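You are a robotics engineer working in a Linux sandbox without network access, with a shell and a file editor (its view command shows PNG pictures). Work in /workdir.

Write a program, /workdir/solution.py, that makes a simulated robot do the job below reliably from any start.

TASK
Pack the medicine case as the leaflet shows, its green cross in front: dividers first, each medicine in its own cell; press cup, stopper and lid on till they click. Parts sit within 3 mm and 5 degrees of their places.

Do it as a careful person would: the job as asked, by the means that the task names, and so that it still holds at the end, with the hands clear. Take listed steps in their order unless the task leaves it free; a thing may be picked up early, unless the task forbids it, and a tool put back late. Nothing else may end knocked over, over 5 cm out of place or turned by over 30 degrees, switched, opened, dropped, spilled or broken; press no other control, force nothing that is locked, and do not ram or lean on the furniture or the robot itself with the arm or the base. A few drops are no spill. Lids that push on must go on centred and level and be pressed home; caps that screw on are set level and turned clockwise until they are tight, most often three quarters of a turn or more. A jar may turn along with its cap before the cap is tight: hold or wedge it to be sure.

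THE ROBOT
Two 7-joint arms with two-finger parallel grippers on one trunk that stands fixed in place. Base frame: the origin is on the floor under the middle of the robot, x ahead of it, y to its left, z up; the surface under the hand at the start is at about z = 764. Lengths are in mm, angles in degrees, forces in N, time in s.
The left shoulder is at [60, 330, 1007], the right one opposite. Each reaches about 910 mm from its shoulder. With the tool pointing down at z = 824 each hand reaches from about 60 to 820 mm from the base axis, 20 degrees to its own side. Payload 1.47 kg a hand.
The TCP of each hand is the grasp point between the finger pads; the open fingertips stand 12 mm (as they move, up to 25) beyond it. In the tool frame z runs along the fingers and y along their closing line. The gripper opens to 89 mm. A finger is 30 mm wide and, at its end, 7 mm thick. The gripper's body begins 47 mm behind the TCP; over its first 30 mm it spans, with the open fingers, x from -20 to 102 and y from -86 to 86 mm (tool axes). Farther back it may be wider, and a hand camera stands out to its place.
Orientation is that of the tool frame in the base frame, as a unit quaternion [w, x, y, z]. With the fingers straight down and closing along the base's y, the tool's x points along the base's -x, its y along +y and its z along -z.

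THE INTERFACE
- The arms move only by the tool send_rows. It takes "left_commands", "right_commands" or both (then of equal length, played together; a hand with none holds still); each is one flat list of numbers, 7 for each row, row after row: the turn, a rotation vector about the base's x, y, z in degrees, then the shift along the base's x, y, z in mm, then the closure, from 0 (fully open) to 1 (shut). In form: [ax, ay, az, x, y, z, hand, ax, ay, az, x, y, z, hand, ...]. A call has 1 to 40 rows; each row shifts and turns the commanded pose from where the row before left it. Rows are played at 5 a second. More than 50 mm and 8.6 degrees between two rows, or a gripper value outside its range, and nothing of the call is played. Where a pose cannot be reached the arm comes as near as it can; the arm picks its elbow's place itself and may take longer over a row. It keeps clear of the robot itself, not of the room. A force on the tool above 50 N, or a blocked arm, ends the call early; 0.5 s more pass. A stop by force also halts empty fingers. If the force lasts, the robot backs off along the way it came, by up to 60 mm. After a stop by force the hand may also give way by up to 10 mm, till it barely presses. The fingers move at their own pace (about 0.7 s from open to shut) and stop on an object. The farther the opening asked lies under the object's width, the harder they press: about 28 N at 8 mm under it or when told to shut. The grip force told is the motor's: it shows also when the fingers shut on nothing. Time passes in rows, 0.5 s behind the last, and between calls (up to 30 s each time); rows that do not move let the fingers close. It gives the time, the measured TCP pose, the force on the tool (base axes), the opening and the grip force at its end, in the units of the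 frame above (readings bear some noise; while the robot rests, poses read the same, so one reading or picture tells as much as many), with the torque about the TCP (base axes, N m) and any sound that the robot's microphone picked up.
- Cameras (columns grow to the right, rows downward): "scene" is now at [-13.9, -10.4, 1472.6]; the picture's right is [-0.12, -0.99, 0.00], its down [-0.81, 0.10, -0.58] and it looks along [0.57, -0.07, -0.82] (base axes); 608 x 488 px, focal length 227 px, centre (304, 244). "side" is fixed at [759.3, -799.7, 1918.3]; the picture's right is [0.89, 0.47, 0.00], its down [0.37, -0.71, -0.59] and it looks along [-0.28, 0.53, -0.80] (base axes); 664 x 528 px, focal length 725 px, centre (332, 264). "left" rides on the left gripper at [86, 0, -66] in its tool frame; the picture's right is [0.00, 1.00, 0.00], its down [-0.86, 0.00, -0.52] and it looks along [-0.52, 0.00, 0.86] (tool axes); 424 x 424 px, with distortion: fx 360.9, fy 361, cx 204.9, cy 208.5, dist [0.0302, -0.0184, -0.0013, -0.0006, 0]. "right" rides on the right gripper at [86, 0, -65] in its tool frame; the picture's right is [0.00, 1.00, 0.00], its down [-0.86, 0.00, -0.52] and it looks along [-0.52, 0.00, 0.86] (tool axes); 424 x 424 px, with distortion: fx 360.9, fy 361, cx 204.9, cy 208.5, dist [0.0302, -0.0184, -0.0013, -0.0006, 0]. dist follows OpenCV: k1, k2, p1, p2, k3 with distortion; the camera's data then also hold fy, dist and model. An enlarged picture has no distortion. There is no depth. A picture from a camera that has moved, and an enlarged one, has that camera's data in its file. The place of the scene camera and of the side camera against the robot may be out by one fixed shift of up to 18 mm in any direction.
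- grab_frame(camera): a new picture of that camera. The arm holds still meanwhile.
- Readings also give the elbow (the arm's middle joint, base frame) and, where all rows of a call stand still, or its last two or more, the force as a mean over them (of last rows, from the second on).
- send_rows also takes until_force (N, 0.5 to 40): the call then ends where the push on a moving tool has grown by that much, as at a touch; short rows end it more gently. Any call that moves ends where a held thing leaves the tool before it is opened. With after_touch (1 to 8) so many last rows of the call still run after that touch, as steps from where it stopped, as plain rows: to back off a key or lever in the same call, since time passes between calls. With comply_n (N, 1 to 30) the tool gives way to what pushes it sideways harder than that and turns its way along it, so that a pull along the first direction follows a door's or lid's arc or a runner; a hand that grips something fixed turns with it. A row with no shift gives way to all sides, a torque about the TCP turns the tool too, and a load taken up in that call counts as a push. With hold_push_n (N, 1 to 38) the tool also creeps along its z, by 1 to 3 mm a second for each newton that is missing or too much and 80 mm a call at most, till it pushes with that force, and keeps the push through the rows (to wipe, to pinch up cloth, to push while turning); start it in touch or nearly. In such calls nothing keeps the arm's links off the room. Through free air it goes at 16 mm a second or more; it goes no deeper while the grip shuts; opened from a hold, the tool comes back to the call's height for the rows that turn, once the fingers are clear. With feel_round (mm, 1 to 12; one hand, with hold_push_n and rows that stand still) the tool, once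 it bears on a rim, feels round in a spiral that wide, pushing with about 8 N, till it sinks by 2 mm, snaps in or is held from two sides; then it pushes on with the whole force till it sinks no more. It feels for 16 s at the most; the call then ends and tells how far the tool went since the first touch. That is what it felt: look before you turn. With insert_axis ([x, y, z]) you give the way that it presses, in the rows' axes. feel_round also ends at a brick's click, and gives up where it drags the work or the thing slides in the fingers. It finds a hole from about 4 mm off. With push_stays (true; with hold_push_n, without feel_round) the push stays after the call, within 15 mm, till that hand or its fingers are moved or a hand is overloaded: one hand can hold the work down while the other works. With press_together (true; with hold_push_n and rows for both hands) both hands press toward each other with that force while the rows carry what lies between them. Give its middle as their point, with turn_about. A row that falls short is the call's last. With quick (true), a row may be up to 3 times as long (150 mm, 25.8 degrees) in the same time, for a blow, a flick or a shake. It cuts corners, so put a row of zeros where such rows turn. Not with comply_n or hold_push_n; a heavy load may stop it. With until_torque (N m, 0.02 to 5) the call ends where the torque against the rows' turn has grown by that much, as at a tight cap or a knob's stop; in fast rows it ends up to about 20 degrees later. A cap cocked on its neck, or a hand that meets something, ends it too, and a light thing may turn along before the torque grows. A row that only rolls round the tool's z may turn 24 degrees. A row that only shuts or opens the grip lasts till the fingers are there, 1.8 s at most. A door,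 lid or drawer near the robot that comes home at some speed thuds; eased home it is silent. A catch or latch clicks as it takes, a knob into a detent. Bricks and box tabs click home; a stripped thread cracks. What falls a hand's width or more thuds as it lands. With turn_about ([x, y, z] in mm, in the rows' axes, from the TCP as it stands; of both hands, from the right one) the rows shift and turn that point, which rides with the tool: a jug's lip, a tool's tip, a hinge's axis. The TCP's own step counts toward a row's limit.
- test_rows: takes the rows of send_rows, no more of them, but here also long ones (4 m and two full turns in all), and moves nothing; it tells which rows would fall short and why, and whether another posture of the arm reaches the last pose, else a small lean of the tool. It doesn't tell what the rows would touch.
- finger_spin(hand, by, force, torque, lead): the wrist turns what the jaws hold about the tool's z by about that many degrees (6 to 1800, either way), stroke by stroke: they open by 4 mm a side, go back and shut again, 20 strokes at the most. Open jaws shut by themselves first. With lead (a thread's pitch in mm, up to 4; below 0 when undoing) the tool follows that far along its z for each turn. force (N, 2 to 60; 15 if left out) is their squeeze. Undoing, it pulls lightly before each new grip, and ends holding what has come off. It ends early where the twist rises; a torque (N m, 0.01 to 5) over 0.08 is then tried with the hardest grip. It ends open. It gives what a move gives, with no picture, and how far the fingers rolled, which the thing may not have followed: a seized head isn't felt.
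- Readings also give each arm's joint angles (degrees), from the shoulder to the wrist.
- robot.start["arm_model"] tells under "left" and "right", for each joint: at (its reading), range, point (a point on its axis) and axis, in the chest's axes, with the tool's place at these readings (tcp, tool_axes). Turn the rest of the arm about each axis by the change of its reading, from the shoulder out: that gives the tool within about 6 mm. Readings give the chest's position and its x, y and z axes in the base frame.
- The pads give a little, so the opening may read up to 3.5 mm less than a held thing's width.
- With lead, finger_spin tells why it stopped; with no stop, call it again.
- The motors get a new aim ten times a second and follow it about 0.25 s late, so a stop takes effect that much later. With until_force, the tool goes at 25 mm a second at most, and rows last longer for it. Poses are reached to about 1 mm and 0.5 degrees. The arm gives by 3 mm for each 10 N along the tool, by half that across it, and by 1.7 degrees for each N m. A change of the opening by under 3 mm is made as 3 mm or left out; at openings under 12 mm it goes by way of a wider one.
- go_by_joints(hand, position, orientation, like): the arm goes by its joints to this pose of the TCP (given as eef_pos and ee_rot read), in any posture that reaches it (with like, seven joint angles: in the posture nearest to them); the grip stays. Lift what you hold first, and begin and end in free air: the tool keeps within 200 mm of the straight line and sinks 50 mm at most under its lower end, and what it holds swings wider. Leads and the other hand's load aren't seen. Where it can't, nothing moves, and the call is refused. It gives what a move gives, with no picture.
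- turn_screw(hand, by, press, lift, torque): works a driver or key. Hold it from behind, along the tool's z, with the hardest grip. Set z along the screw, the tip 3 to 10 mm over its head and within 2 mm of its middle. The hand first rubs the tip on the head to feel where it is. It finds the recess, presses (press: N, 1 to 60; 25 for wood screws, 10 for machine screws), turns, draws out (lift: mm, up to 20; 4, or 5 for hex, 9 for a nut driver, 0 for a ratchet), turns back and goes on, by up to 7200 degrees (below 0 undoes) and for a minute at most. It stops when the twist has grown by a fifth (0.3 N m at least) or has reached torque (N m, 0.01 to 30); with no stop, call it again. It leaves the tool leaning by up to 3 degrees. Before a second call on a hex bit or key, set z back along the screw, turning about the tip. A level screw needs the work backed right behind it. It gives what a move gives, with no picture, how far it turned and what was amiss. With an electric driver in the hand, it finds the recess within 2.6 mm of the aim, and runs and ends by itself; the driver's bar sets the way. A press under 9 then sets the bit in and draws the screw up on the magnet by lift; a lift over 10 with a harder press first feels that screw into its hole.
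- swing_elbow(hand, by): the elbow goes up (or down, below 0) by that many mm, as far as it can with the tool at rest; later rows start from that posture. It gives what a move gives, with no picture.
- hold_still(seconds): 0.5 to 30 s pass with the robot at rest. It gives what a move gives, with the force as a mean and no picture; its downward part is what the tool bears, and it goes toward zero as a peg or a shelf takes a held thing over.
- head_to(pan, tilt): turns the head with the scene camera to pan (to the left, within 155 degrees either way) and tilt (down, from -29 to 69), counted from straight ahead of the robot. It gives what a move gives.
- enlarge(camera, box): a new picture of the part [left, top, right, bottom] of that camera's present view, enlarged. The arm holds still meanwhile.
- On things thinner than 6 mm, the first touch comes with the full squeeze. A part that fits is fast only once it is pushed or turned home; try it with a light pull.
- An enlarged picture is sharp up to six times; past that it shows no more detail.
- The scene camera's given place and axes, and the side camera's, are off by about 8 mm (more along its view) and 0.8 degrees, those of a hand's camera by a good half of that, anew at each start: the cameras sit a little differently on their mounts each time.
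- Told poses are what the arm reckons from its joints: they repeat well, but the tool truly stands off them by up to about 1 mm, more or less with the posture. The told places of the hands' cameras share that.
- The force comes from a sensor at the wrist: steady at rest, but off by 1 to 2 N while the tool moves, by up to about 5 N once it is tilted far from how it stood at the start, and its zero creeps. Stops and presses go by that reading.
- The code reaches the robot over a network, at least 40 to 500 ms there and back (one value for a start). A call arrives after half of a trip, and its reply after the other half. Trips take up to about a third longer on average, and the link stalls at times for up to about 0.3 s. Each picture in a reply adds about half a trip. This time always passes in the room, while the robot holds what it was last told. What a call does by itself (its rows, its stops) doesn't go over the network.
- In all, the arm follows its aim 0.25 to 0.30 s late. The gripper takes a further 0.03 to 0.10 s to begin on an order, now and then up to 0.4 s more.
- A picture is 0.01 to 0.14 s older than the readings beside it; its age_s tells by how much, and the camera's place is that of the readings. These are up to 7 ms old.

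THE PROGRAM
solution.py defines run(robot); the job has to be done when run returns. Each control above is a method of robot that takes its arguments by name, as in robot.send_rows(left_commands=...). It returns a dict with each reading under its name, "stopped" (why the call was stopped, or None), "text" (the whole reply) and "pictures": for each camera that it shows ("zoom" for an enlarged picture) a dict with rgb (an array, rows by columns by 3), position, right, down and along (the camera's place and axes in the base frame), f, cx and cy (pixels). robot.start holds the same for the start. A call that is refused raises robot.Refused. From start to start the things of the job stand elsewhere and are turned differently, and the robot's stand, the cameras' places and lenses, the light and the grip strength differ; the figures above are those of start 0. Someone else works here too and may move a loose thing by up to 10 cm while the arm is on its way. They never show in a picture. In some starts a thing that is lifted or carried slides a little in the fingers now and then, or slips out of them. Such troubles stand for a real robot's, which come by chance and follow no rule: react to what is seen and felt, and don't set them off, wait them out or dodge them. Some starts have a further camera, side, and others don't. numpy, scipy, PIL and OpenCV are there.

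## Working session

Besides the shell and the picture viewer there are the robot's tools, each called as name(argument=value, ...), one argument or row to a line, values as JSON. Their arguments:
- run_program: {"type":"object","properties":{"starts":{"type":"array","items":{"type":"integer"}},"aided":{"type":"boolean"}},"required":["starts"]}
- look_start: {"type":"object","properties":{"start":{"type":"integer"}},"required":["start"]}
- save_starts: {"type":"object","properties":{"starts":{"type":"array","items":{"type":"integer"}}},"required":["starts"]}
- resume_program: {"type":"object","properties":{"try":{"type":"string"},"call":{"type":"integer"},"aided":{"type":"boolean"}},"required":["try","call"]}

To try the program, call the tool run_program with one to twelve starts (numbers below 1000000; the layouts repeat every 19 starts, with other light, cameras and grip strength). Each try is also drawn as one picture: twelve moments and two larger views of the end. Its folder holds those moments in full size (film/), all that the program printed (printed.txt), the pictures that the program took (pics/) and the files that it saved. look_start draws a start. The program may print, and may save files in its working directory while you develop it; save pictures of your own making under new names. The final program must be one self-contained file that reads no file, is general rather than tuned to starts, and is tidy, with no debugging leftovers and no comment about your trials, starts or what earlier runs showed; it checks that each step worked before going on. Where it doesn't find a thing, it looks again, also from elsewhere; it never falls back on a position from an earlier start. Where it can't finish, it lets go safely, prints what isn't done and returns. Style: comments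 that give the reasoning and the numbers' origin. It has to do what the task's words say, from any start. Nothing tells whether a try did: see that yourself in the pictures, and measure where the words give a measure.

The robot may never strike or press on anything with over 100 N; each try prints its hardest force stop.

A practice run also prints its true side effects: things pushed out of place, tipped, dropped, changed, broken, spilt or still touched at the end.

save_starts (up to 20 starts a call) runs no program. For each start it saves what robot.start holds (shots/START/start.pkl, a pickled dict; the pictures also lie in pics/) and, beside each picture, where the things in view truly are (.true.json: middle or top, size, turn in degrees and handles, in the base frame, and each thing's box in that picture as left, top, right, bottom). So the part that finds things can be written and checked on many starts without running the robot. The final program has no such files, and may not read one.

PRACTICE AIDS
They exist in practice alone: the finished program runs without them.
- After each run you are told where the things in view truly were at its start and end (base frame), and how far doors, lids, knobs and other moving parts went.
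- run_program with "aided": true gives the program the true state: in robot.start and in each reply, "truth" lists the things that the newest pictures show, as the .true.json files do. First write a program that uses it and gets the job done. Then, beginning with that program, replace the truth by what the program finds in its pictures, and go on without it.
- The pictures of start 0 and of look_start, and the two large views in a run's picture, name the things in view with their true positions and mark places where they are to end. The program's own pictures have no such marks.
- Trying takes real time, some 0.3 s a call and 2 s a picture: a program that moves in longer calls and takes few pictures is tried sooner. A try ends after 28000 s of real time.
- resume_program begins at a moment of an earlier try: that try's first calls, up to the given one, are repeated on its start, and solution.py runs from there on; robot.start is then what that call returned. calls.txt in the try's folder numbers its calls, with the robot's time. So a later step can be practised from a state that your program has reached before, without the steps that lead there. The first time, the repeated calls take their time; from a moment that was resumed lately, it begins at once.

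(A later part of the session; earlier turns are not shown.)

```bash
cd /workdir && cat src/f_find.py src/z_harness.py
```

```text
# ---------------------------------------------------------------------------- finding parts

class Patch:
    """The piece of a view round a point, coarsely sampled, as evidence for or against a part."""

    def __init__(self, view, part, near, reach, others):
        self.view, self.marker, self.near = view, part.marker, near
        self.grain = max(part.marker.radius / 40, 1.25)         # mm a pixel
        self.margin = math.ceil(reach / self.grain)
        self.inner = math.ceil((1.2 * part.marker.radius + 5) / self.grain)
        self.step, self.origin = self.grain * view.pixels_per_mm(near), view.project(near)
        steps = np.arange(-self.inner - self.margin, self.inner + self.margin + 1) * self.step
        pixels = self.origin + np.dstack(np.meshgrid(steps, steps))
        depth = view.f / view.pixels_per_mm(near)
        coarse = pixels[::2, ::2]
        points = apply(view.pose, np.dstack([(coarse - view.centre) / view.f,
                                             np.ones(coarse.shape[:2])]).reshape(-1, 3) * depth)
        behind = hidden(view.eye, points, list(others) + view.grippers, -1).reshape(coarse.shape[:2])
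        behind = behind.repeat(2, 0).repeat(2, 1)[:len(steps), :len(steps)]
        self.seen = (view.contains(pixels) & ~behind).astype(np.float32)
        self.colour = sample(view.mask(part.colour), pixels) * self.seen
        self.own = np.maximum(self.colour, part.label * sample(view.mask("white"), pixels) * self.seen)

    def contrast(self, R, shifts):
        """For the marker turned by R and shifted from `near`: colour inside less colour round it.

        Returned with the share of the marker that is in sight, as the weight of this view.
        """
        inside = np.zeros((2 * self.inner + 1,) * 2, np.uint8)
        paint(inside, lambda p: (self.view.project(p) - self.origin) / self.step + self.inner,
              self.marker, pose(self.near - R @ self.marker.middle, R))
        ring = cv2.dilate(inside, np.ones((3, 3), np.uint8), iterations=round(4 / self.grain)) - inside
        at = np.rint((self.view.project(self.near + shifts) - self.origin) / self.step).astype(int)
        u, v = np.clip(at + self.margin, 0, 2 * self.margin).T

        def mean(image, where):
            return cv2.matchTemplate(image, where / np.float32(max(where.sum(), 1)), cv2.TM_CCORR)[v, u]

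        # White counts as a label only beside enough of the part's own colour.
        own = np.minimum(mean(self.own, inside), 2.5 * mean(self.colour, inside))
        seen = mean(self.seen, inside)
        return own - mean(self.colour, ring) * seen, seen


def contrast(patches, R, shifts):
    colour, seen = np.array([patch.contrast(R, shifts) for patch in patches]).sum(0)
    return colour / (seen + 0.1 + 0.03 * len(patches)), seen


def rest_turns(part, closely):
    """The turns in which a part may be found: standing, lying, and from close by also leaning."""
    def about_z(R, step, whole=360):
        return [turn(Z, yaw) @ R for yaw in range(0, whole, step)]

    if part.kind == "lid":
        return about_z(np.eye(3), 6, 180)
    if part.kind == "divider":
        leaning = [turn(X, pitch) @ turn(Y, roll) for pitch in (-24, -11, 0, 11, 24)
                   for roll in (-66, -44, -22, 22, 44, 66, 90)]
        return [R for rest in [np.eye(3), turn(Y, 90)] + leaning * closely for R in about_z(rest, 6, 180)]
    if part.kind == "carton":
        turns = [R for side in (np.eye(3), turn(X, 90), turn(Y, 90)) for R in about_z(side, 18, 180)]
        leaning = [turn(axis, 18) for axis in (X, Y, -X, -Y)]
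        return turns + [R @ standing for R in leaning * closely for standing in turns[:10]]
    turns = [np.eye(3)] + about_z(turn(X, 90), 30)
    leaning = [R for tilt in (15, 30, 50, 70, 110) for R in about_z(turn(X, tilt), 30)]
    return turns + [turn(X, 180)] + leaning * closely


Sighting = collections.namedtuple("Sighting", "pose edges colour seen")


def judge(part, T, views, others):
    """How well the pictures bear out this pose.

    `edges` is the mean edge strength, `colour` the contrast (both about 0.7 where the part truly
    is, under 0.4 elsewhere), and `seen` the share of the part in sight, summed over the views.
    """
    worth = [t.nearest_edges(0.4)[1] for t in (Traces(v, part.shape, T, others, 1) for v in views)
             if t.count > 5]
    middle = apply(T, part.marker.middle)
    patches = [Patch(v, part, middle, 1, others) for v in views if v.contains(v.project(middle), -99)]
    if not worth or not patches:
        return Sighting(T, 0.0, 0.0, 0.0)
    colour, seen = contrast(patches, T[:3, :3], np.zeros((1, 3)))
    return Sighting(T, float(np.concatenate(worth).mean()), float(colour[0]), float(seen[0]))


def merit(sighting):
    return sighting.edges + 0.7 * sighting.colour


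def guesses(part, near, reach, views, others, levels, closely):
    """Poses near a point that match the colour's outline, best first, each with its contrast."""
    views = [view for view in views if view.contains(view.project(near), -15)]
    patches = [Patch(view, part, near, 1.3 * reach + 12, others) for view in views]
    steps = np.arange(-reach, reach + 1, 2.5)
    grid = np.array(list(itertools.product(steps, steps, levels)))
    found = []
    for R in rest_turns(part, closely) if views else []:
        middle = R @ part.marker.middle
        shifts = grid + Z * (middle[2] - (part.shape.points @ R[2]).min() - near[2])
        scores = contrast(patches, R, shifts)[0]
        found.append((scores.max(), pose(near + shifts[scores.argmax()] - middle, R)))
    return sorted(found, key=lambda item: -item[0])


def blobs(part, view, known, level):
    """Where things of the part's colour and about its size are, outside the known things."""
    mask = (view.mask(part.colour) > 0.5) & (view.silhouette(list(known) + view.grippers) == 0)
    mask = cv2.morphologyEx(mask.astype(np.uint8), cv2.MORPH_OPEN, np.ones((2, 2), np.uint8))
    mask = cv2.morphologyEx(mask, cv2.MORPH_CLOSE, np.ones((3, 3), np.uint8))
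    _, _, stats, centres = cv2.connectedComponentsWithStats(mask)
    points = view.on_level(centres[1:], level)
    sizes = np.sort(np.ptp(part.marker.points, axis=0))
    return [p for p, area in zip(points, stats[1:, cv2.CC_STAT_AREA])
            if 0.3 * sizes[0] * sizes[1] < area / view.pixels_per_mm(p) ** 2 < 2.5 * sizes[1] * sizes[2]]


def tilt(T):
    return angle_between(T[:3, 2], Z)


def turn_between(part, A, B):
    """The angle between two poses of a part, leaving out what its symmetry hides."""
    if part.kind == "round":
        return angle_between(A[:3, 2], B[:3, 2])
    return min(np.linalg.norm(turn_vector(A[:3, :3] @ turn(Z, yaw) @ B[:3, :3].T)) for yaw in (0, 180))


def gap_between(part, A, B):
    return np.linalg.norm(apply(A, part.shape.middle) - apply(B, part.shape.middle))


def best_fit(part, starts, views, others):
    """Fits the first few starts that differ, and returns the best Sighting.

    A part that seems to stand nearly straight is also fitted standing quite straight, and that
    likelier pose is preferred: on squat white parts a wrong tilt can fit almost as well.
    """
    tried, found = [], []
    yaw = {"round": 0, "carton": 9}.get(part.kind, 4)
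    for T in starts:
        if len(tried) < 5 and all(turn_between(part, T, t) > 12 or gap_between(part, T, t) > 5
                                  for t in tried):
            tried.append(T)
            lean = 2 if part.kind in ("divider", "lid") and tilt(T) < 5 else 9
            T = fit(part.shape, T, views, free(3, 3, lean, yaw if tilt(T) < 10 else 9), others)[0]
            found.append(judge(part, T, views, others))
    best = max(found, key=merit)
    for T in [s.pose for s in found if tilt(s.pose) < 16]:
        T = moved(part.shape, T, np.r_[0, 0, 0, unit(np.cross(T[:3, 2], Z)) * tilt(T)])
        straight = judge(part, fit(part.shape, T, views, free(3, 3, 0, yaw / 2), others)[0], views, others)
        if merit(straight) > merit(best) - 0.035 * (tilt(best.pose) > 0.01):
            best = straight
    return best


def right_way_up(part, T, views, others):
    """T, or T turned over. The outline hardly tells: it takes slots, a mouth or a printed sign."""
    def evidence(T):
        traces = [Traces(view, part.shape, T, others, 1) for view in views]
        # Summed, not averaged: a pose that accounts for one more edge is the better one.
        total = sum((t.nearest_edges(0.4)[1] - 0.35).sum() for t in traces if t.count > 5) / 200
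        if part.sign:
            colour, points = part.sign[0], apply(T, part.sign[1])
            shown = np.concatenate([
                sample(v.mask(colour), v.project(points)[None])[0]
                [~hidden(v.eye, points, [(part.shape, T), *others, *v.grippers], 0)] for v in views])
            total = shown.sum() / (len(shown) + 5)
        return total + 0.02 * T[:3, 2] @ part.pose[:3, 2]

    over = moved(part.shape, T, np.r_[0, 0, 0, 180 * T[:3, 0]])
    return max(T, fit(part.shape, over, views, free(1.5, 1.5, 1, 0), others)[0], key=evidence)


def overlaps(part, T, others):
    """Whether most of the part would be where something else is: then that is what was seen."""
    points = apply(T, part.shape.surface)
    return np.mean(np.min([s.distance(apply(inverse(at), points)) for s, at in others], axis=0) < 2.5) > 0.6


# ---- development harness: records every call for offline replay
import pickle as _pickle, time as _time, traceback as _tb
np.set_printoptions(precision=1, suppress=True, linewidth=200)
_run = run
_LOG = open('log.txt', 'w')
class _Rec:
    def __init__(s, robot):
        s.r = robot; s.Refused = robot.Refused; s.start = robot.start; s.log = []; s.tag = ''; s.snaps = []; s.truth = {}
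    def __getattr__(s, name):
        def f(**kw):
            t0 = _time.time()
            try: rep = getattr(s.r, name)(**kw)
            except s.Refused as e:
                s.log.append(dict(call=name, kw=kw, refused=str(e), tag=s.tag)); raise
            keep = dict(rep); keep.pop('text', None)
            keep['pictures'] = {c: dict(p, rgb=cv2.imencode('.png', p['rgb'], [cv2.IMWRITE_PNG_COMPRESSION, 1])[1]) for c, p in rep.get('pictures', {}).items()}
            s.log.append(dict(call=name, kw=kw, reply=keep, tag=s.tag, wall=_time.time() - t0))
            if rep.get('stopped') and 'as much as' not in rep['stopped']: print('  [c%d stopped] %s' % (len(s.log), rep['stopped'][:90]), file=_LOG)
            if rep.get('heard'): print('  [c%d heard] %s' % (len(s.log), rep['heard']), file=_LOG)
            return rep
        return f
def _fmt(x):
    if isinstance(x, Sighting): return 'at %s tilt %.1f e%.2f c%.2f s%.1f' % (x.pose[:3, 3], tilt(x.pose), x.edges, x.colour, x.seen)
    if isinstance(x, float): return '%.1f' % x
    return str(x)
def _note(self, what, part, *more):
    rec = self.link.robot; rec.tag = what + ' ' + (part.name if part else '')
    print('c%d t%.0f %s %s' % (len(rec.log), self.link.readings['t'], rec.tag, ' '.join(map(_fmt, more))), file=_LOG, flush=True)
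    rec.snaps.append(dict(i=len(rec.log), tag=rec.tag, case=self.case, front=self.front, furniture=[(s.points, T) for s, T in self.furniture],
        parts={p.name: (p.pose, p.packed, p.clicked, p.last_seen, list(p.ruled_out)) for p in self.parts},
        arms=[(a.camera.seat, a.camera.offset, a.camera.white, a.aim, a.asked, a.held and a.held.name, a.hold and tuple(a.hold), a.in_hand) for a in self.arms]))
Workcell.note = _note
_print = print
def print(*a, **k):
    _print(*a, **k)
    if 'file' not in k: _print('>>', *a, file=_LOG, flush=True)
def run(robot):
    rec = _Rec(robot); t0 = _time.time()
    try: _run(rec)
    except Exception: print(_tb.format_exc()[-900:])
    finally:
        _pickle.dump(dict(start=rec.start, log=rec.log, snaps=rec.snaps), open('rec.pkl', 'wb'))
        print('wall %.0f s, cpu %.0f s, %d calls, %d pictures' % (_time.time() - t0, _time.process_time(), len(rec.log), sum(len(e.get('reply', {}).get('pictures', {})) for e in rec.log)))
        _LOG.close()
```

```bash
cd /workdir && cat src/g_cell.py
```

```text
# ----------------------------------------------------------------- getting about and looking

TABLE = 764.0               # as the task tells; only the first look for the case counts on it
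CLEAR = 15.0                # what free travel keeps from everything
LINK_RADIUS = 58.0

# Other people's things stand round the work: the hands keep out of there (base frame).
CLUTTER = Shape(box(3000, (680, 1500), (0, 1100)), box(3000, (-1500, -680), (0, 1100)),
                box((930, 1500), 3000, (0, 1100)))

# Spots to look down on, in the case's frame: first the board, and farther out if a part is missing.
SURVEY = [(30, 270), (130, 60), (-30, -200), (170, -220), (170, -410), (-30, -420)]
WIDER = [(0, 0), (-140, -100), (-140, -330), (290, -300), (70, -540), (-120, 250), (200, 330), (40, 480)]


def case_in(view, level, starts=()):
    """The case's pose in one view, and how well it fits: a pale oblong with dark wood round it."""
    grain, yaws = 3.0, range(-90, 90, 6)
    xs, ys = np.meshgrid(np.arange(250, 900, grain), np.arange(-450, 450, grain), indexing="ij")
    pixels = view.project(np.dstack([xs, ys, np.full(xs.shape, level + RIM)]))
    pale = sample(view.rgb.min(2), pixels) * view.contains(pixels)
    offsets, scores, starts = np.dstack(np.mgrid[-48:49, -48:49]) * grain, [], list(starts)
    for yaw in yaws:
        beyond = (np.abs(offsets @ turn(Z, yaw)[:2, :2]) - CASE.points.max(0)[:2]).max(2)
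        inside, ring = beyond < 0, (beyond > 6) & (beyond < 30)
        scores.append(cv2.filter2D(pale, -1, np.float32(inside / inside.sum() - ring / ring.sum())))
    scores = np.array(scores)
    for _ in range(3):      # the leaflet and the robot's shoulders are pale as well
        k, i, j = np.unravel_index(scores.argmax(), scores.shape)
        scores[:, np.hypot(xs - xs[i, j], ys - ys[i, j]) < 90] = 0
        starts += [pose([xs[i, j], ys[i, j], level], turn(Z, yaws[k] + more)) for more in (-4, 4)]
    rough = [fit(CASE, T, [view], free(14, 14, 1, 5))[0] for T in starts]
    return max((fit(CASE, T, [view], free(2, 3, 1, 1)) for T in rough), key=lambda item: item[1])


class Workcell:
    """What is known of the scene, and the means to move about in it and to look at it."""

    def __init__(self, robot):
        self.link = Link(robot)
        self.arms = [Arm(self.link, "left"), Arm(self.link, "right")]
        self.parts = leaflet_steps()
        self.case = None        # its pose, with x pointing away from the robot
        self.front = None       # half a turn if the green cross is on its far wall, else none
        self.furniture = []

    def other(self, arm):
        return self.arms[arm is self.arms[0]]

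    def arms_by_distance(self, point):
        return sorted(self.arms, key=lambda arm: np.linalg.norm(arm.shoulder - point))

    def things(self, *without):
        """All that is known to stand on the table."""
        without += tuple(arm.held for arm in self.arms)
        return ([(CASE, self.case)] + self.furniture
                + [part.thing for part in self.parts if part.pose is not None and part not in without])

    def obstacles(self, *without):
        return [(GROUND, self.case), (CLUTTER, np.eye(4))] + self.things(*without)

    # ---- travel

    def room(self, arm, T, joints, obstacles, opening=None, enough=CLEAR):
        """How near the arm at T comes to the obstacles; with its load, unless `opening` is given."""
        points = gripper(round(opening or arm.opening))[2]
        if arm.held and not opening:
            points = np.vstack([points, apply(arm.in_hand, arm.held.shape.surface)])
        bones = arm.bones(joints)[1:4]
        along = np.vstack([np.linspace(a, b, n) for a, b, n in zip(bones, bones[1:], (9, 3))])
        enough = clearance(along, obstacles, enough + LINK_RADIUS) - LINK_RADIUS
        return clearance(apply(T, points), obstacles, enough)

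    def clear_way(self, arm, keys, obstacles):
        """Poses through the keys, evenly in the joints (so always in reach); None if not clear."""
        postures = [arm.posture(T, margin=0) for T in keys]
        if any(joints is None for joints in postures):
            return None
        ends = [(keys[k], self.room(arm, keys[k], postures[k], obstacles)) for k in (0, -1)]
        way = []
        for A, B, a, b in zip(keys, keys[1:], postures, postures[1:]):
            step = difference(B, A)
            pace = 22 if arm.held else 35       # mm a row: a load is carried more gently
            count = math.ceil(max(np.linalg.norm(step[:3]) / pace, np.abs(b - a).max() / 7, 0.001))
            for k in range(1, count + 1):
                joints = a + (b - a) * k / count
                T = B if k == count else arm.forward(joints)[0]
                # Close to its ends the way can't have more room than they have.
                need = min(room - 1.5 + 0.06 * np.linalg.norm(T[:3, 3] - end[:3, 3])
                           for end, room in ends)
                if self.room(arm, T, joints, obstacles) < min(need, CLEAR):
                    return None
                way.append(T)
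        return way

    def routes(self, arm, goal):
        """Ways to the goal, as key poses: straight, then ever higher, then by the arm's own side."""
        def raised(T, height):
            T = shifted(T, Z * max(height - T[2, 3], 0))
            inward = unit((arm.shoulder - T[:3, 3]) * [1, 1, 0])
            return shifted(T, inward * 1.3 * max(arm.stretch(T) - LONGEST_REACH, 0))

        yield [arm.aim, goal]
        heights = self.case[2, 3] + np.array([105, 130, 155, 180, 205, 240, 310])
        for height in heights[0 if arm.held else 2:]:
            if height > min(arm.aim[2, 3], goal[2, 3]):
                yield [arm.aim, raised(arm.aim, height), raised(goal, height), goal]
        for height in heights[-3:]:
            hub = pose([380, arm.side * 280, height], pointing_down(0))
            yield [arm.aim, raised(arm.aim, height), hub, raised(goal, height), goal]

    def travel(self, arm, goal, may_park=True):
        """Takes the arm to the goal through free air; parks the other arm if that is in the way."""
        other = self.other(arm)
        obstacles = self.obstacles() + [other.body()]
        joints = arm.posture(goal, margin=0)
        if joints is not None and self.room(arm, goal, joints, [other.body()]) >= CLEAR:
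            for keys in self.routes(arm, goal):
                way = self.clear_way(arm, keys, obstacles)
                if way:
                    for first in range(0, len(way), 18):
                        arm.move(*way[first:first + 18])
                        arm.raise_elbow()
                    return
        if not may_park or np.allclose(other.aim, self.parked(other), atol=1):
            raise Trouble(f"there is no clear way for the {arm.name} arm")
        self.travel(other, self.parked(other), may_park=False)
        self.travel(arm, goal, may_park=False)

    @staticmethod
    def parked(arm):
        """High at the arm's own side, out of the head camera's view and the other arm's way."""
        return pose([330, arm.side * 470, 1090], pointing_down(arm.side * 20))

    # ---- pictures

    def picture(self, arm, zoom=1.0):
        """The middle of the hand camera's view; an enlarged picture comes without distortion."""
        edge = round(212 * (1 - 1 / max(zoom, 1)))
        reply = self.link.call("enlarge", camera=arm.name, box=[edge, edge, 424 - edge, 424 - edge])
        grippers = [(gripper(round(a.opening))[a is not arm], a.pose) for a in self.arms]
        return View(reply["pictures"]["zoom"], arm.camera, grippers)

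    def face(self, arm, points, distance, slant, cost=lambda sight: 0, screens=(), may_park=True):
        """Turns the arm's camera on the points from about `slant` degrees off the vertical.

        Of the poses in reach it takes the one that needs little motion, has few of the points
        behind the `screens`, and has a low `cost` for its line of sight.
        """
        middle, options = (points.min(0) + points.max(0)) / 2, []
        obstacles = self.obstacles() + [self.other(arm).body()] * (not may_park)
        for yaw, lean in itertools.product(range(0, 360, 15), range(-24, 70, 11)):
            R = pointing_down(yaw, lean)
            sight = R @ CAMERA_ALONG
            T = pose(middle - sight * distance - R @ CAMERA_AT, R)
            if arm.stretch(T) < LONGEST_REACH:
                step = difference(T, arm.aim)
                options.append((((angle_between(sight, -Z) - slant) / 18) ** 2 + cost(sight)
                                + np.linalg.norm(step[:3]) / 500 + np.linalg.norm(step[3:]) / 200
                                + 4 * hidden(middle - sight * distance, points, screens, 0).mean(), T))
        tries = 0
        for _, T in sorted(options, key=lambda item: item[0]):
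            joints = arm.posture(T)
            if joints is not None and self.room(arm, T, joints, obstacles, enough=30) >= 30:
                try:
                    return self.travel(arm, T, may_park)
                except Trouble:
                    tries += 1
                    if tries == 4:
                        break
        raise Trouble(f"the {arm.name} camera has no place to look from")

    def look_down_on(self, spot):
        """A wide view of a spot on the table, by the nearer hand."""
        point = np.r_[spot[:2], self.case[2, 3]]
        arm = self.arms_by_distance(point)[0]
        self.open_wide(arm)
        self.face(arm, point[None], 400, 10)
        return self.picture(arm)

    # ---- learning the scene

    def get_ready(self):
        """Parks the arms, finds the case and the leaflet, and calibrates the hand cameras."""
        for arm in self.arms:
            arm.open_to(FULL_OPENING)
            arm.move(pose(self.parked(arm)[:3, 3], arm.aim[:3, :3]))
            arm.go_by_joints(self.parked(arm))
        head = self.find_case()
        self.find_leaflet(head)
        seen_by_head = self.case
        for arm in self.arms:
            self.case = self.calibrate_camera(arm)
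            if arm is self.arms[0]:
                seen_by_left = self.case
        # Each arm is out by up to 1 mm in its own way. The right one's frame is taken as true.
        left = self.arms[0]
        left.camera.offset = self.case @ inverse(seen_by_left)
        left.aim = left.camera.offset @ left.aim
        head.camera.offset = self.case @ inverse(seen_by_head)
        self.find_leaflet(head)

    def find_case(self):
        """Finds the case roughly, with the head camera, and returns that view."""
        for pan, box_ in ((0, [130, 120, 480, 400]), (20, [100, 90, 510, 420]), (-20, [100, 90, 510, 420])):
            self.link.call("head_to", pan=pan, tilt=50)
            view = View(self.link.call("enlarge", camera="scene", box=box_)["pictures"]["zoom"],
                        Camera("scene"))
            T, edges = case_in(view, TABLE + BOARD_STEP)
            if edges > 0.45:
                self.case = pose(T[:3, 3], turn(Z, heading(T[:3, 0])))
                view.camera.white, view.masks = self.white_in([view], [T]), {}
                return view
        raise Trouble("the case was not found")

    @staticmethod
    def white_in(views, poses):
        """The colour of the empty case's floor."""
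        floor = Shape(box(60, 150, (4, 5)))
        return np.median(np.vstack([view.rgb[view.silhouette([(floor, T)]) > 0]
                                    for view, T in zip(views, poses)]), axis=0)

    def find_leaflet(self, view):
        """The leaflet's stand is the one tall thing near the parts; it faces the robot from behind."""
        starts = [pose(self.case[:3, 3] + [x, y, -BOARD_STEP])
                  for x in (330, 370, 410) for y in range(-90, 100, 45)]
        fits = [fit(LEAFLET, T, [view], free(24, 0, 0, 7)) for T in starts]
        T = max(fits, key=lambda item: item[1])[0]
        self.furniture = [(LEAFLET, fit(LEAFLET, T, [view], free(4, 2, 0.5, 2))[0])]

    def calibrate_camera(self, arm):
        """Calibrates a hand's camera on the empty case, and returns the case's pose as it sees it."""
        middle = apply(self.case, Z * 15)
        ahead, views, poses = heading(middle - arm.shoulder), [], []
        for yaw, lean in ((140, 0), (75, 10), (0, 50), (0, 20), (-75, 15), (-140, 5)):
            for more in (0, 10, -10, 20, -20):
                R = pointing_down(ahead + arm.side * yaw, lean + more)
                T = pose(middle - R @ (CAMERA_ALONG * 300 + CAMERA_AT), R)
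                joints = arm.posture(T)
                if joints is not None and self.room(arm, T, joints, self.obstacles(), enough=50) >= 50:
                    self.travel(arm, T)
                    view = self.picture(arm, 1.2 if views else 1)
                    T, edges = case_in(view, TABLE + BOARD_STEP, poses + [self.case])
                    self.note("calib", None, T[:3, 3], round(edges * 100))
                    if edges > 0.66:
                        views.append(view)
                        poses.append(T)
                        middle = apply(T, Z * 15)
                    break
        if len(views) < 3:
            raise Trouble(f"the {arm.name} camera could not be calibrated")
        arm.camera.white = self.white_in(views, poses)
        self.travel(arm, self.parked(arm))
        case = calibrate(CASE, views, poses)
        self.front = max((pose(R=turn(Z, yaw)) for yaw in (0, 180)), key=lambda front: max(
            sample(v.mask("green"), v.project(apply(case @ front, CROSS))[None]).mean() for v in views))
        return case

    def follow_case(self, views, more=()):
        """The case has some 3 mm of play, which is also how thick its walls are: try all round."""
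        others = self.things()[1:] + list(more)
        fits = [fit(CASE, shifted(self.case, by), views, free(2.5, 0.7, 0, 0.6), others)
                for by in (0 * X, 3 * X, -3 * X, 3 * Y, -3 * Y)]
        T, edges = max(fits, key=lambda item: item[1])
        if edges > 0.6:
            for part in self.parts:     # what is in it has come along
                if part.packed and part.pose is not None:
                    part.pose = T @ inverse(self.case) @ part.pose
            self.case = T

    # ---- finding the parts

    def in_case(self, point):
        return (np.abs(apply(inverse(self.case), point)[:2]) < CASE.points.max(0)[:2] + 14).all()

    def levels(self, point):
        """The heights at which something may rest there: on the table, the board, or other things."""
        heights = [-BOARD_STEP, -BOARD_STEP / 2, 0]
        if self.in_case(point):
            heights = [FLOOR, 15, 26, 38, 48, 58, 68]
        elif clearance(np.array([[*point[:2], self.case[2, 3] + 6]]), self.furniture, 30) < 30:
            heights += [6, RACK]
        return self.case[2, 3] + np.array(heights)

    def take_stock(self, views, wanted=None):
        """Looks for the loose parts in these views: the missing ones, and any that has been moved.

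        Known things are blanked out, so the order runs from the plainest to those that a piece of
        another part could pass for. For the `wanted` part, a faint likeness is worth a closer look.
        """
        loose = [p for p in self.parts if not p.packed and all(p is not a.held for a in self.arms)]
        for part in sorted(loose, key=lambda p: (p.colour == "white", -p.shape.radius)):
            others, least, reach = self.things(part), 0.45 if part is wanted else 0.68, np.inf
            if part.pose is not None:
                old = judge(part, part.pose, views, others)
                if old.seen > 0.9 and old.colour < 0.15 and old.edges < 0.35:
                    part.pose = None
                else:
                    least, reach = max(1.0, merit(old) + 0.1), 130      # things get moved by 100 mm
            known = [t for t in self.things() if t[0] is not CASE or part.colour == "white"]
            spots, found = list(part.ruled_out), []
            for view in views:
                for near in blobs(part, view, known, self.case[2, 3] + 0.8 * part.marker.middle[2]):
                    if (all(np.linalg.norm((near - spot)[:2]) > 20 for spot in spots)
                            and (part.pose is None or np.linalg.norm(near - part.last_seen) < reach)
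                            and CLUTTER.distance(near) > 0 and near[0] > 150):
                        spots.append(near)
                        found += guesses(part, near, 20, views, others, self.levels(near), False)[:1]
            starts = [T for score, T in sorted(found, key=lambda item: -item[0]) if score > 0.25]
            sightings = [best_fit(part, [T], views, others) for T in starts[:4]]
            # What only one view shows is less sure: pale patches pass for the white parts.
            best = max((s for s in sightings if not overlaps(part, s.pose, others)),
                       key=lambda s: merit(s) + 0.1 * min(s.seen, 2), default=None)
            if best and merit(best) > least:
                self.note("stock", part, best)
                part.pose = best.pose
                part.last_seen = apply(best.pose, part.shape.middle)

    def survey(self):
        views = [self.look_down_on(apply(self.case, [*spot, 0])) for spot in SURVEY]
        self.take_stock(views)

    def search(self, part):
        """Looks for a missing part, from where it was last seen outward."""
        last = self.case[:3, 3] if part.last_seen is None else part.last_seen
        spots = [last] + [apply(self.case, [*spot, 0]) for spot in SURVEY + WIDER]
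        views = []
        for spot in sorted(spots, key=lambda spot: np.linalg.norm((spot - last)[:2])):
            try:
                views.append(self.look_down_on(spot))
            except Trouble:
                continue
            self.take_stock(views[-3:], part)
            if part.pose is not None:
                return
        part.ruled_out = []
        raise Trouble(f"the {part.name} was not found")

    def look_round(self, points, distance, count, screens, cost=lambda sight: 0, zoom=1.0):
        """Views of the points from `count` different sides, by the nearer hand."""
        arm, views = self.arms_by_distance(points.mean(0))[0], []

        def costs(sight):
            return cost(sight) + sum(max(0, 50 - angle_between(sight, v.pose[:3, 2])) for v in views) / 10

        self.open_wide(arm)
        for _ in range(count):
            self.face(arm, points, distance, 33, costs, screens)
            views.append(self.picture(arm, zoom))
        return views

    def measure(self, part):
        """Measures a part from two sides, close by. False if it isn't where it was thought to be."""
        def edge_on(sight):
            return (part.kind == "divider") * 6 * max(0, 0.35 - abs(sight @ part.pose[:3, 0]))

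        near = apply(part.pose, part.marker.middle)
        views = self.look_round(apply(part.pose, part.shape.surface[::7]), 200 + 1.1 * part.shape.radius,
                                2, self.things(part), edge_on)
        if self.in_case(near):
            self.follow_case(views)
        others = self.things(part)
        best = best_fit(part, [part.pose], views, others)
        if merit(best) < 1.0 or tilt(best.pose) > 0.01:
            starts = guesses(part, near, 15, views, others, self.levels(near), True)
            best = best_fit(part, [best.pose] + [T for _, T in starts], views, others)
        there = (merit(best) > 0.72 and not overlaps(part, best.pose, others)
                 and all(judge(part, best.pose, [v], others).edges > 0.3 for v in views))
        self.note("measure", part, best, there)
        if there:
            part.pose = right_way_up(part, best.pose, views, others)
            part.last_seen, part.ruled_out = apply(part.pose, part.shape.middle), []
            if tilt(part.pose) != tilt(best.pose): self.note("flipped", part, tilt(part.pose))
        else:
            part.pose = None
            part.ruled_out.append(near)
        self.take_stock(views)
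        return there

    def open_wide(self, arm):
        """Opens the empty fingers out of the camera's view, higher up if there is no room here."""
        for rise in (0, 30, 60) * (arm.asked < FULL_OPENING - 1):
            T = shifted(arm.aim, Z * rise)
            joints = arm.posture(T, margin=0)
            if joints is not None and self.room(arm, T, joints, self.obstacles(), FULL_OPENING) > 8:
                if rise:
                    arm.move(T)
                return arm.open_to(FULL_OPENING)

    def locate(self, part):
        for _ in range(6):
            if part.pose is None:
                self.search(part)
            if self.measure(part):
                return
        raise Trouble(f"the {part.name} could not be measured")

    def note(self, *what):
        pass
```

```bash
cd /workdir && sed -n 1,300p src/h_job.py
```

```text
# ------------------------------------------------------------------------- choosing the grip

HOVER = 45.0                # takes the fingertips clear of any part that they held
APART = 170.0               # from so far back along its tool, a hand comes to the other one

# A tool pose at a part: its cost, the pose, the part's pose (as turned) and the fingers' opening.
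Stance = collections.namedtuple("Stance", "cost tool at opening")
# How to move a part: the arm, its hold, its Stance for taking, and where the part is to go.
Plan = collections.namedtuple("Plan", "cost arm hold take goal")


def way_out(tool):
    """Upward, as nearly as the fingers can go without moving sideways against the part."""
    return unit(Z - tool[:3, 1] * tool[2, 1])


def lean_cost(tools):
    """A tool works best pointing down and closing level; past 76 and 46 degrees it is no use."""
    lean = np.degrees(np.arccos(np.clip(-tools[..., 2, 2], -1, 1)))
    slope = np.degrees(np.arcsin(np.clip(np.abs(tools[..., 2, 1]), 0, 1)))
    return np.where((lean < 76) & (slope < 46), (lean / 22) ** 1.5 + (slope / 10) ** 2, np.inf)


def alike(part, T):
    """The poses that the part's symmetry makes the same as T."""
    if part.kind == "round" and tilt(T) > 0.5:      # so that at one of them the fingers close level
        T = T @ pose(R=turn(Z, heading(T[2, :2])))
    return T @ part.symmetries


def resting(part, R, spot):
    """The part turned by R, with its middle over the spot and its lowest point as high as that."""
    middle = R @ part.shape.middle
    return pose(spot - [middle[0], middle[1], (part.shape.points @ R[2]).min()], R)


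class Planner(Workcell):

    def goal(self, part):
        return (self.case @ self.front if part.base is None else part.base.pose) @ part.goal

    def stance(self, arm, part, T, hold, grip, obstacles, bound=np.inf, lift=HOVER):
        """The best Stance, if one costs less than `bound`, to have the part at T in this grip."""
        ats = alike(part, T)
        costs, best = lean_cost(ats @ grip), None
        for k in np.argsort(costs):
            if costs[k] >= bound:
                break
            tool = ats[k] @ grip
            above = shifted(tool, way_out(tool) * lift)
            joints = arm.posture(tool)
            if joints is None:
                continue
            cost = costs[k] + (joints[6] / 150) ** 4 + max(0, arm.stretch(above) - 600) / 60
            if cost >= bound or arm.posture(above) is None:
                continue
            # The fingers open 9 mm a side where they can, else 4.5; while the opening is small,
            # their tips stand lower.
            for extra, penalty in ((18, 0), (9, 1)):
                opening, room = min(max(hold.width + extra, 14), FULL_OPENING), 6
                for rise, width in ((0, hold.width), (0, opening), (20, opening), (40, opening)):
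                    if room > 1.2 and cost + penalty + 0.5 * (6 - room) < bound:
                        T = shifted(tool, way_out(tool) * rise)
                        room = self.room(arm, T, joints, obstacles, width, room)
                if room > 1.2 and cost + penalty + 0.5 * (6 - room) < bound:
                    best = Stance(cost + penalty + 0.5 * (6 - room), tool, ats[k], opening)
                    bound = best.cost
        return best

    def plans(self, part, T, goals, arms):
        """For each goal that the part can be brought to from T, the best Plan; None is mid-air."""
        obstacles, ats = self.obstacles(part), alike(part, T)
        ways = [(hold.cost + 3 * (arm is not arms[0]), arm, hold, grip)
                for arm in arms for hold, grip in part.grips]
        floor = np.array([cost + lean_cost(ats @ grip).min() for cost, _, _, grip in ways])

        @functools.lru_cache(maxsize=None)
        def take(k):
            return self.stance(ways[k][1], part, T, *ways[k][2:], obstacles)

        for goal in goals:
            best, bound = None, np.inf
            least = floor + [0 if goal is None else lean_cost(alike(part, goal) @ w[3]).min() for w in ways]
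            for k in np.argsort(least):
                if least[k] >= bound:
                    break
                if take(k):
                    cost, arm, hold, grip = ways[k]
                    cost += take(k).cost
                    if goal is not None:
                        put = self.stance(arm, part, goal, hold, grip, obstacles, bound - cost, lift=100)
                        cost += put.cost if put else np.inf
                    if cost < bound:
                        best, bound = Plan(cost, arm, hold, take(k), goal), cost
            if best:
                yield best

    def free_spots(self, part, near):
        """Points on the board with room round them, the nearest first."""
        things = self.things(part)
        spots = [apply(self.case, [x, y, 0]) for x in range(-70, 190, 35) for y in range(-375, 380, 50)]
        spots = [p for p in spots if clearance(p[None] + Z * 10, things, 150) > part.shape.radius + 15]
        return sorted(spots, key=lambda p: np.linalg.norm(p - near))

    def ways_home(self, part):
        """Plans that bring the part to its place, or else into a better pose for that, best first."""
        near = apply(part.pose, part.shape.middle)
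        arms = self.arms_by_distance(near)
        handy = np.array([480, arms[0].side * 230, near[2]])    # where that arm can lean every way
        spots = self.free_spots(part, (near + handy) / 2)[:28:2]
        direct = list(self.plans(part, part.pose, [self.goal(part)], arms))
        yield from (plan for plan in direct if plan.cost < 9 or tilt(part.pose) < 45)
        if part.kind != "divider":
            yield from self.plans(part, part.pose, [pose(spot) for spot in spots], arms)
        yield from direct
        if part.kind in ("round", "carton"):
            sides = [turn(Z, yaw) @ turn(axis, 90) for axis in (Y, X) for yaw in range(0, 360, 45)]
            lying = [resting(part, R, spot) for spot in spots[::3] for R in sides]
            for plan in self.plans(part, part.pose, lying, arms):
                spot = np.r_[apply(plan.goal, part.shape.middle)[:2], self.case[2, 3]]
                if any(self.plans(part, plan.goal, [pose(spot)], arms)):
                    yield plan
            handier = [resting(part, part.pose[:3, :3], spot) for spot in self.free_spots(part, handy)[:8]
                       if np.linalg.norm(spot - handy) < np.linalg.norm(near - handy) - 60]
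            yield from self.plans(part, part.pose, handier, arms)
        yield from self.plans(part, part.pose, [None], arms)

    def meeting(self, giver):
        """Where one hand shall offer its part to the other: its pose, and the other's hold and grip."""
        part, taker, obstacles = giver.held, self.other(giver), self.obstacles()
        hand = [(gripper(round(giver.opening + 18))[1], inverse(giver.in_hand))]
        grips, options = [], []
        for hold, grip in part.grips:
            put = self.stance(taker, part, self.goal(part), hold, grip, obstacles, lift=100)
            grips += [(put.cost + hold.cost, hold, g) for g in part.symmetries @ grip if put and all(
                clearance(apply(g @ pose(-Z * back), gripper(round(width))[2]), hand, 9) > 8
                for back, width in ((0, hold.width + 18), (HOVER, FULL_OPENING)))]
        # Each hand leans in from its own side, above a free spot.
        middle = np.array([450, 0, self.case[2, 3]])
        spots = self.free_spots(part, middle)[:12:4] + [middle]
        for (k, spot), height, yaw, lean, roll in itertools.product(
                enumerate(spots), (130, 200), (-30, 0, 30), (35, 45, 55), range(0, 360, 30)):
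            offer = pose(spot + Z * height, pointing_down(taker.side * 90 + yaw, lean) @ turn(Z, roll))
            for cost, hold, grip in grips:
                tool = offer @ giver.in_hand @ grip
                options.append((cost + k + height / 60 + angle_between(tool[:3, 2], giver.side * Y - Z) / 10,
                                offer, tool, hold, grip))
        for _, offer, tool, hold, grip in sorted(options, key=lambda item: item[0])[:1500]:
            far = tool @ pose(-Z * APART)
            poses = ((giver, offer), (giver, offer @ pose(-Z * APART)), (taker, tool), (taker, far))
            joints = [arm.posture(T) for arm, T in poses]
            if (all(j is not None for j in joints)
                    and all(self.room(arm, T, j, obstacles, enough=25) >= 25 for (arm, T), j in zip(poses, joints))
                    and self.room(taker, far, joints[3], [giver.body(joints[0])], FULL_OPENING, 25) >= 25):
                return offer, hold, grip
        raise Trouble(f"the {part.name} can't be handed over")


# ---------------------------------------------------------------------------------- the job

NEAR_ENOUGH, STRAIGHT_ENOUGH = 1.9, 3.0     # of the 3 mm and 5 degrees; the rest is for measuring
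FIRMEST_IN_GRIP = 27.0                      # under a harder push a part slides between the pads
MOST_ROUNDS = 12                            # for one part; a slip and standing it up take three
HARDEST_PUSH = 46.5                         # push fits take up to 45 N; at 50 N the robot stops


class Job(Planner):

    # ---- taking

    def close_on(self, arm, part, hold, stance):
        """Goes in from where the hand hovers and closes the fingers; backs out if that goes wrong."""
        hover = arm.aim
        arm.open_to(stance.opening)
        met = arm.move(stance.tool, step=5, touch=5)
        if not met:
            if hold.bite < 0:
                arm.move(stance.tool @ pose(Z * 6), step=1, touch=2.5)
            arm.open_to(hold.width - hold.squeeze)
        self.note("closed", part, met, arm.opening, float(arm.reading("gripper_force")), difference(arm.pose, stance.tool))
        if met or not arm.grips(hold):
            arm.open_to(stance.opening)
            arm.move(hover, step=15)
            raise Trouble(f"the fingers did not get hold of the {part.name}")
        arm.held, arm.hold, arm.in_hand = part, hold, inverse(arm.aim) @ stance.at

    def take(self, part, plan):
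        arm, tool = plan.arm, plan.take.tool
        self.open_wide(arm)
        self.travel(arm, shifted(tool, way_out(tool) * HOVER))
        # A last look from just above: someone may have moved it.
        view, others = self.picture(arm), self.things(part)
        seen = judge(part, fit(part.shape, part.pose, [view], free(3, 0.5, 0, 1), others)[0], [view], others)
        self.note("hover", part, seen)
        if merit(seen) < 0.55 or gap_between(part, seen.pose, part.pose) > 3:
            raise Trouble(f"the {part.name} is not where it was")
        self.close_on(arm, part, plan.hold, plan.take)
        if part.kind == "divider" and tilt(part.pose) < 5 and not self.in_case(part.pose[:3, 3]):
            self.furniture.append((Shape(box(40, 1.3 * part.shape.radius, (0, RACK))), part.pose))
        arm.move(shifted(tool, Z * 8), shifted(tool, Z * 16), shifted(tool, Z * HOVER), step=15)

    def hand_over(self, giver):
        """Passes the held part to the other hand, and returns that arm."""
        part, taker = giver.held, self.other(giver)
        offer, hold, grip = self.meeting(giver)
        self.travel(giver, offer)
        self.open_wide(taker)
        self.travel(taker, offer @ giver.in_hand @ grip @ pose(-Z * APART), may_park=False)
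        far = taker.aim
        try:
            self.measure_held(giver, zoom=1)
            at = giver.pose @ giver.in_hand
            taker.move(at @ grip @ pose(-Z * HOVER), step=20)
            at = fit(part.shape, at, [self.picture(taker)], free(1.5, 1.5, 0.5, 0.5), self.things())[0]
            self.close_on(taker, part, hold, Stance(0, at @ grip, at, hold.width + 18))
        except Trouble:
            taker.move(far, step=20)
            raise
        giver.held = None
        giver.open_to(giver.hold.width + 18)
        giver.move(giver.aim @ pose(-Z * 20), giver.aim @ pose(-Z * APART), step=20)
        self.travel(giver, self.parked(giver), may_park=False)
        return taker

    # ---- placing

    def watch(self, arm, goal):
        """Brings the other hand's camera to see the held part from the side; returns its zoom."""
        part, tool = arm.held, goal @ inverse(arm.in_hand)
        points = np.vstack([apply(shifted(goal, Z * z), part.shape.surface[::7]) for z in (part.entry, 80)])
        screens = self.things() + [(gripper(round(arm.opening))[1], shifted(tool, Z * 80))]

        def edge_on(sight):
            return (part.kind == "divider") * 12 * max(0, 0.45 - abs(sight @ goal[:3, 0]))

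        self.open_wide(self.other(arm))
        for distance in (420, 520):
            try:
                self.face(self.other(arm), points, distance, 52, edge_on, screens, may_park=False)
                return 0.55 * distance / (part.shape.radius + 45)
            except Trouble:
                pass
        return None

    def both_views(self, arm, zoom):
        return [self.picture(arm)] + ([self.picture(self.other(arm), zoom)] if zoom else [])

    def measure_held(self, arm, zoom):
        """Finds how the part sits in the fingers now. Between the pads it can slide and swing."""
        part, views = arm.held, self.both_views(arm, zoom)
        tool, others = arm.pose, self.things()
        freedom = np.kron(np.eye(2), tool[:3, :3]) * [4, 0.6, 4, 1, 5, 1]

        def fitted(in_hand):
            return judge(part, fit(part.shape, tool @ in_hand, views, freedom, others)[0], views, others)

        best = fitted(arm.in_hand)
        slid = difference(inverse(tool) @ best.pose, arm.in_hand)
        if best.edges < 0.5 or np.abs(slid).max() > 2.5:
            pivot = pose(apply(arm.in_hand, arm.hold.point))
            for x, z, swing in itertools.product((-6, 0, 6), (0, 7), (-24, -12, 0, 12, 24)):
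                start = nudged(pivot, np.array([x, 0, z, 0, swing, 0])) @ inverse(pivot) @ arm.in_hand
                best = max(best, fitted(start), key=merit)
        self.note("held", part, best, difference(inverse(tool) @ best.pose, arm.in_hand))
        if merit(best) < 0.55 or not arm.grips(arm.hold):
            raise Trouble(f"the {part.name} is not to be seen in the fingers")
        arm.in_hand = inverse(tool) @ best.pose
        return views

    def line_up(self, arm, zoom, put, turned):
        """The tool's pose that sets the held part down truly; `turned` is None for a free spot.

        What the part goes onto is refitted in the same views, so that the arms' errors cancel.
        """
        part, views = arm.held, self.measure_held(arm, zoom)
        if turned is None:
            return put.at @ inverse(arm.in_hand)
        held = [(part.shape, arm.pose @ arm.in_hand)]
        self.follow_case(views, held)
        if part.base:
            others = self.things(part.base) + held
            part.base.pose = fit(*part.base.thing, views, free(2, 0.3, 0, 0), others)[0]
        return self.goal(part) @ turned @ inverse(arm.in_hand)

    def put(self, arm, goal, for_good):
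        """Carries the held part over the goal, lines it up by sight, and sets it down by feel."""
        part = arm.held
        put = self.stance(arm, part, goal, arm.hold, inverse(arm.in_hand), self.obstacles(), lift=100)
        if put is None:
            raise Trouble(f"the {part.name} can't be set down the way it is held")
        turned, entry = (inverse(goal) @ put.at, part.entry + 4) if for_good else (None, 8)
        high = next((z for z in range(30, 100, 10) if clearance(
            apply(shifted(put.at, Z * z), part.shape.surface), self.obstacles(), 20) >= 20), 100)
        self.travel(arm, shifted(put.tool, Z * high))
        zoom = self.watch(arm, put.at)
        tool = self.line_up(arm, zoom, put, turned)
        joints = arm.posture(tool, margin=0.3)
        if joints is None or self.room(arm, tool, joints, self.obstacles(), put.opening) < 0.5:
```

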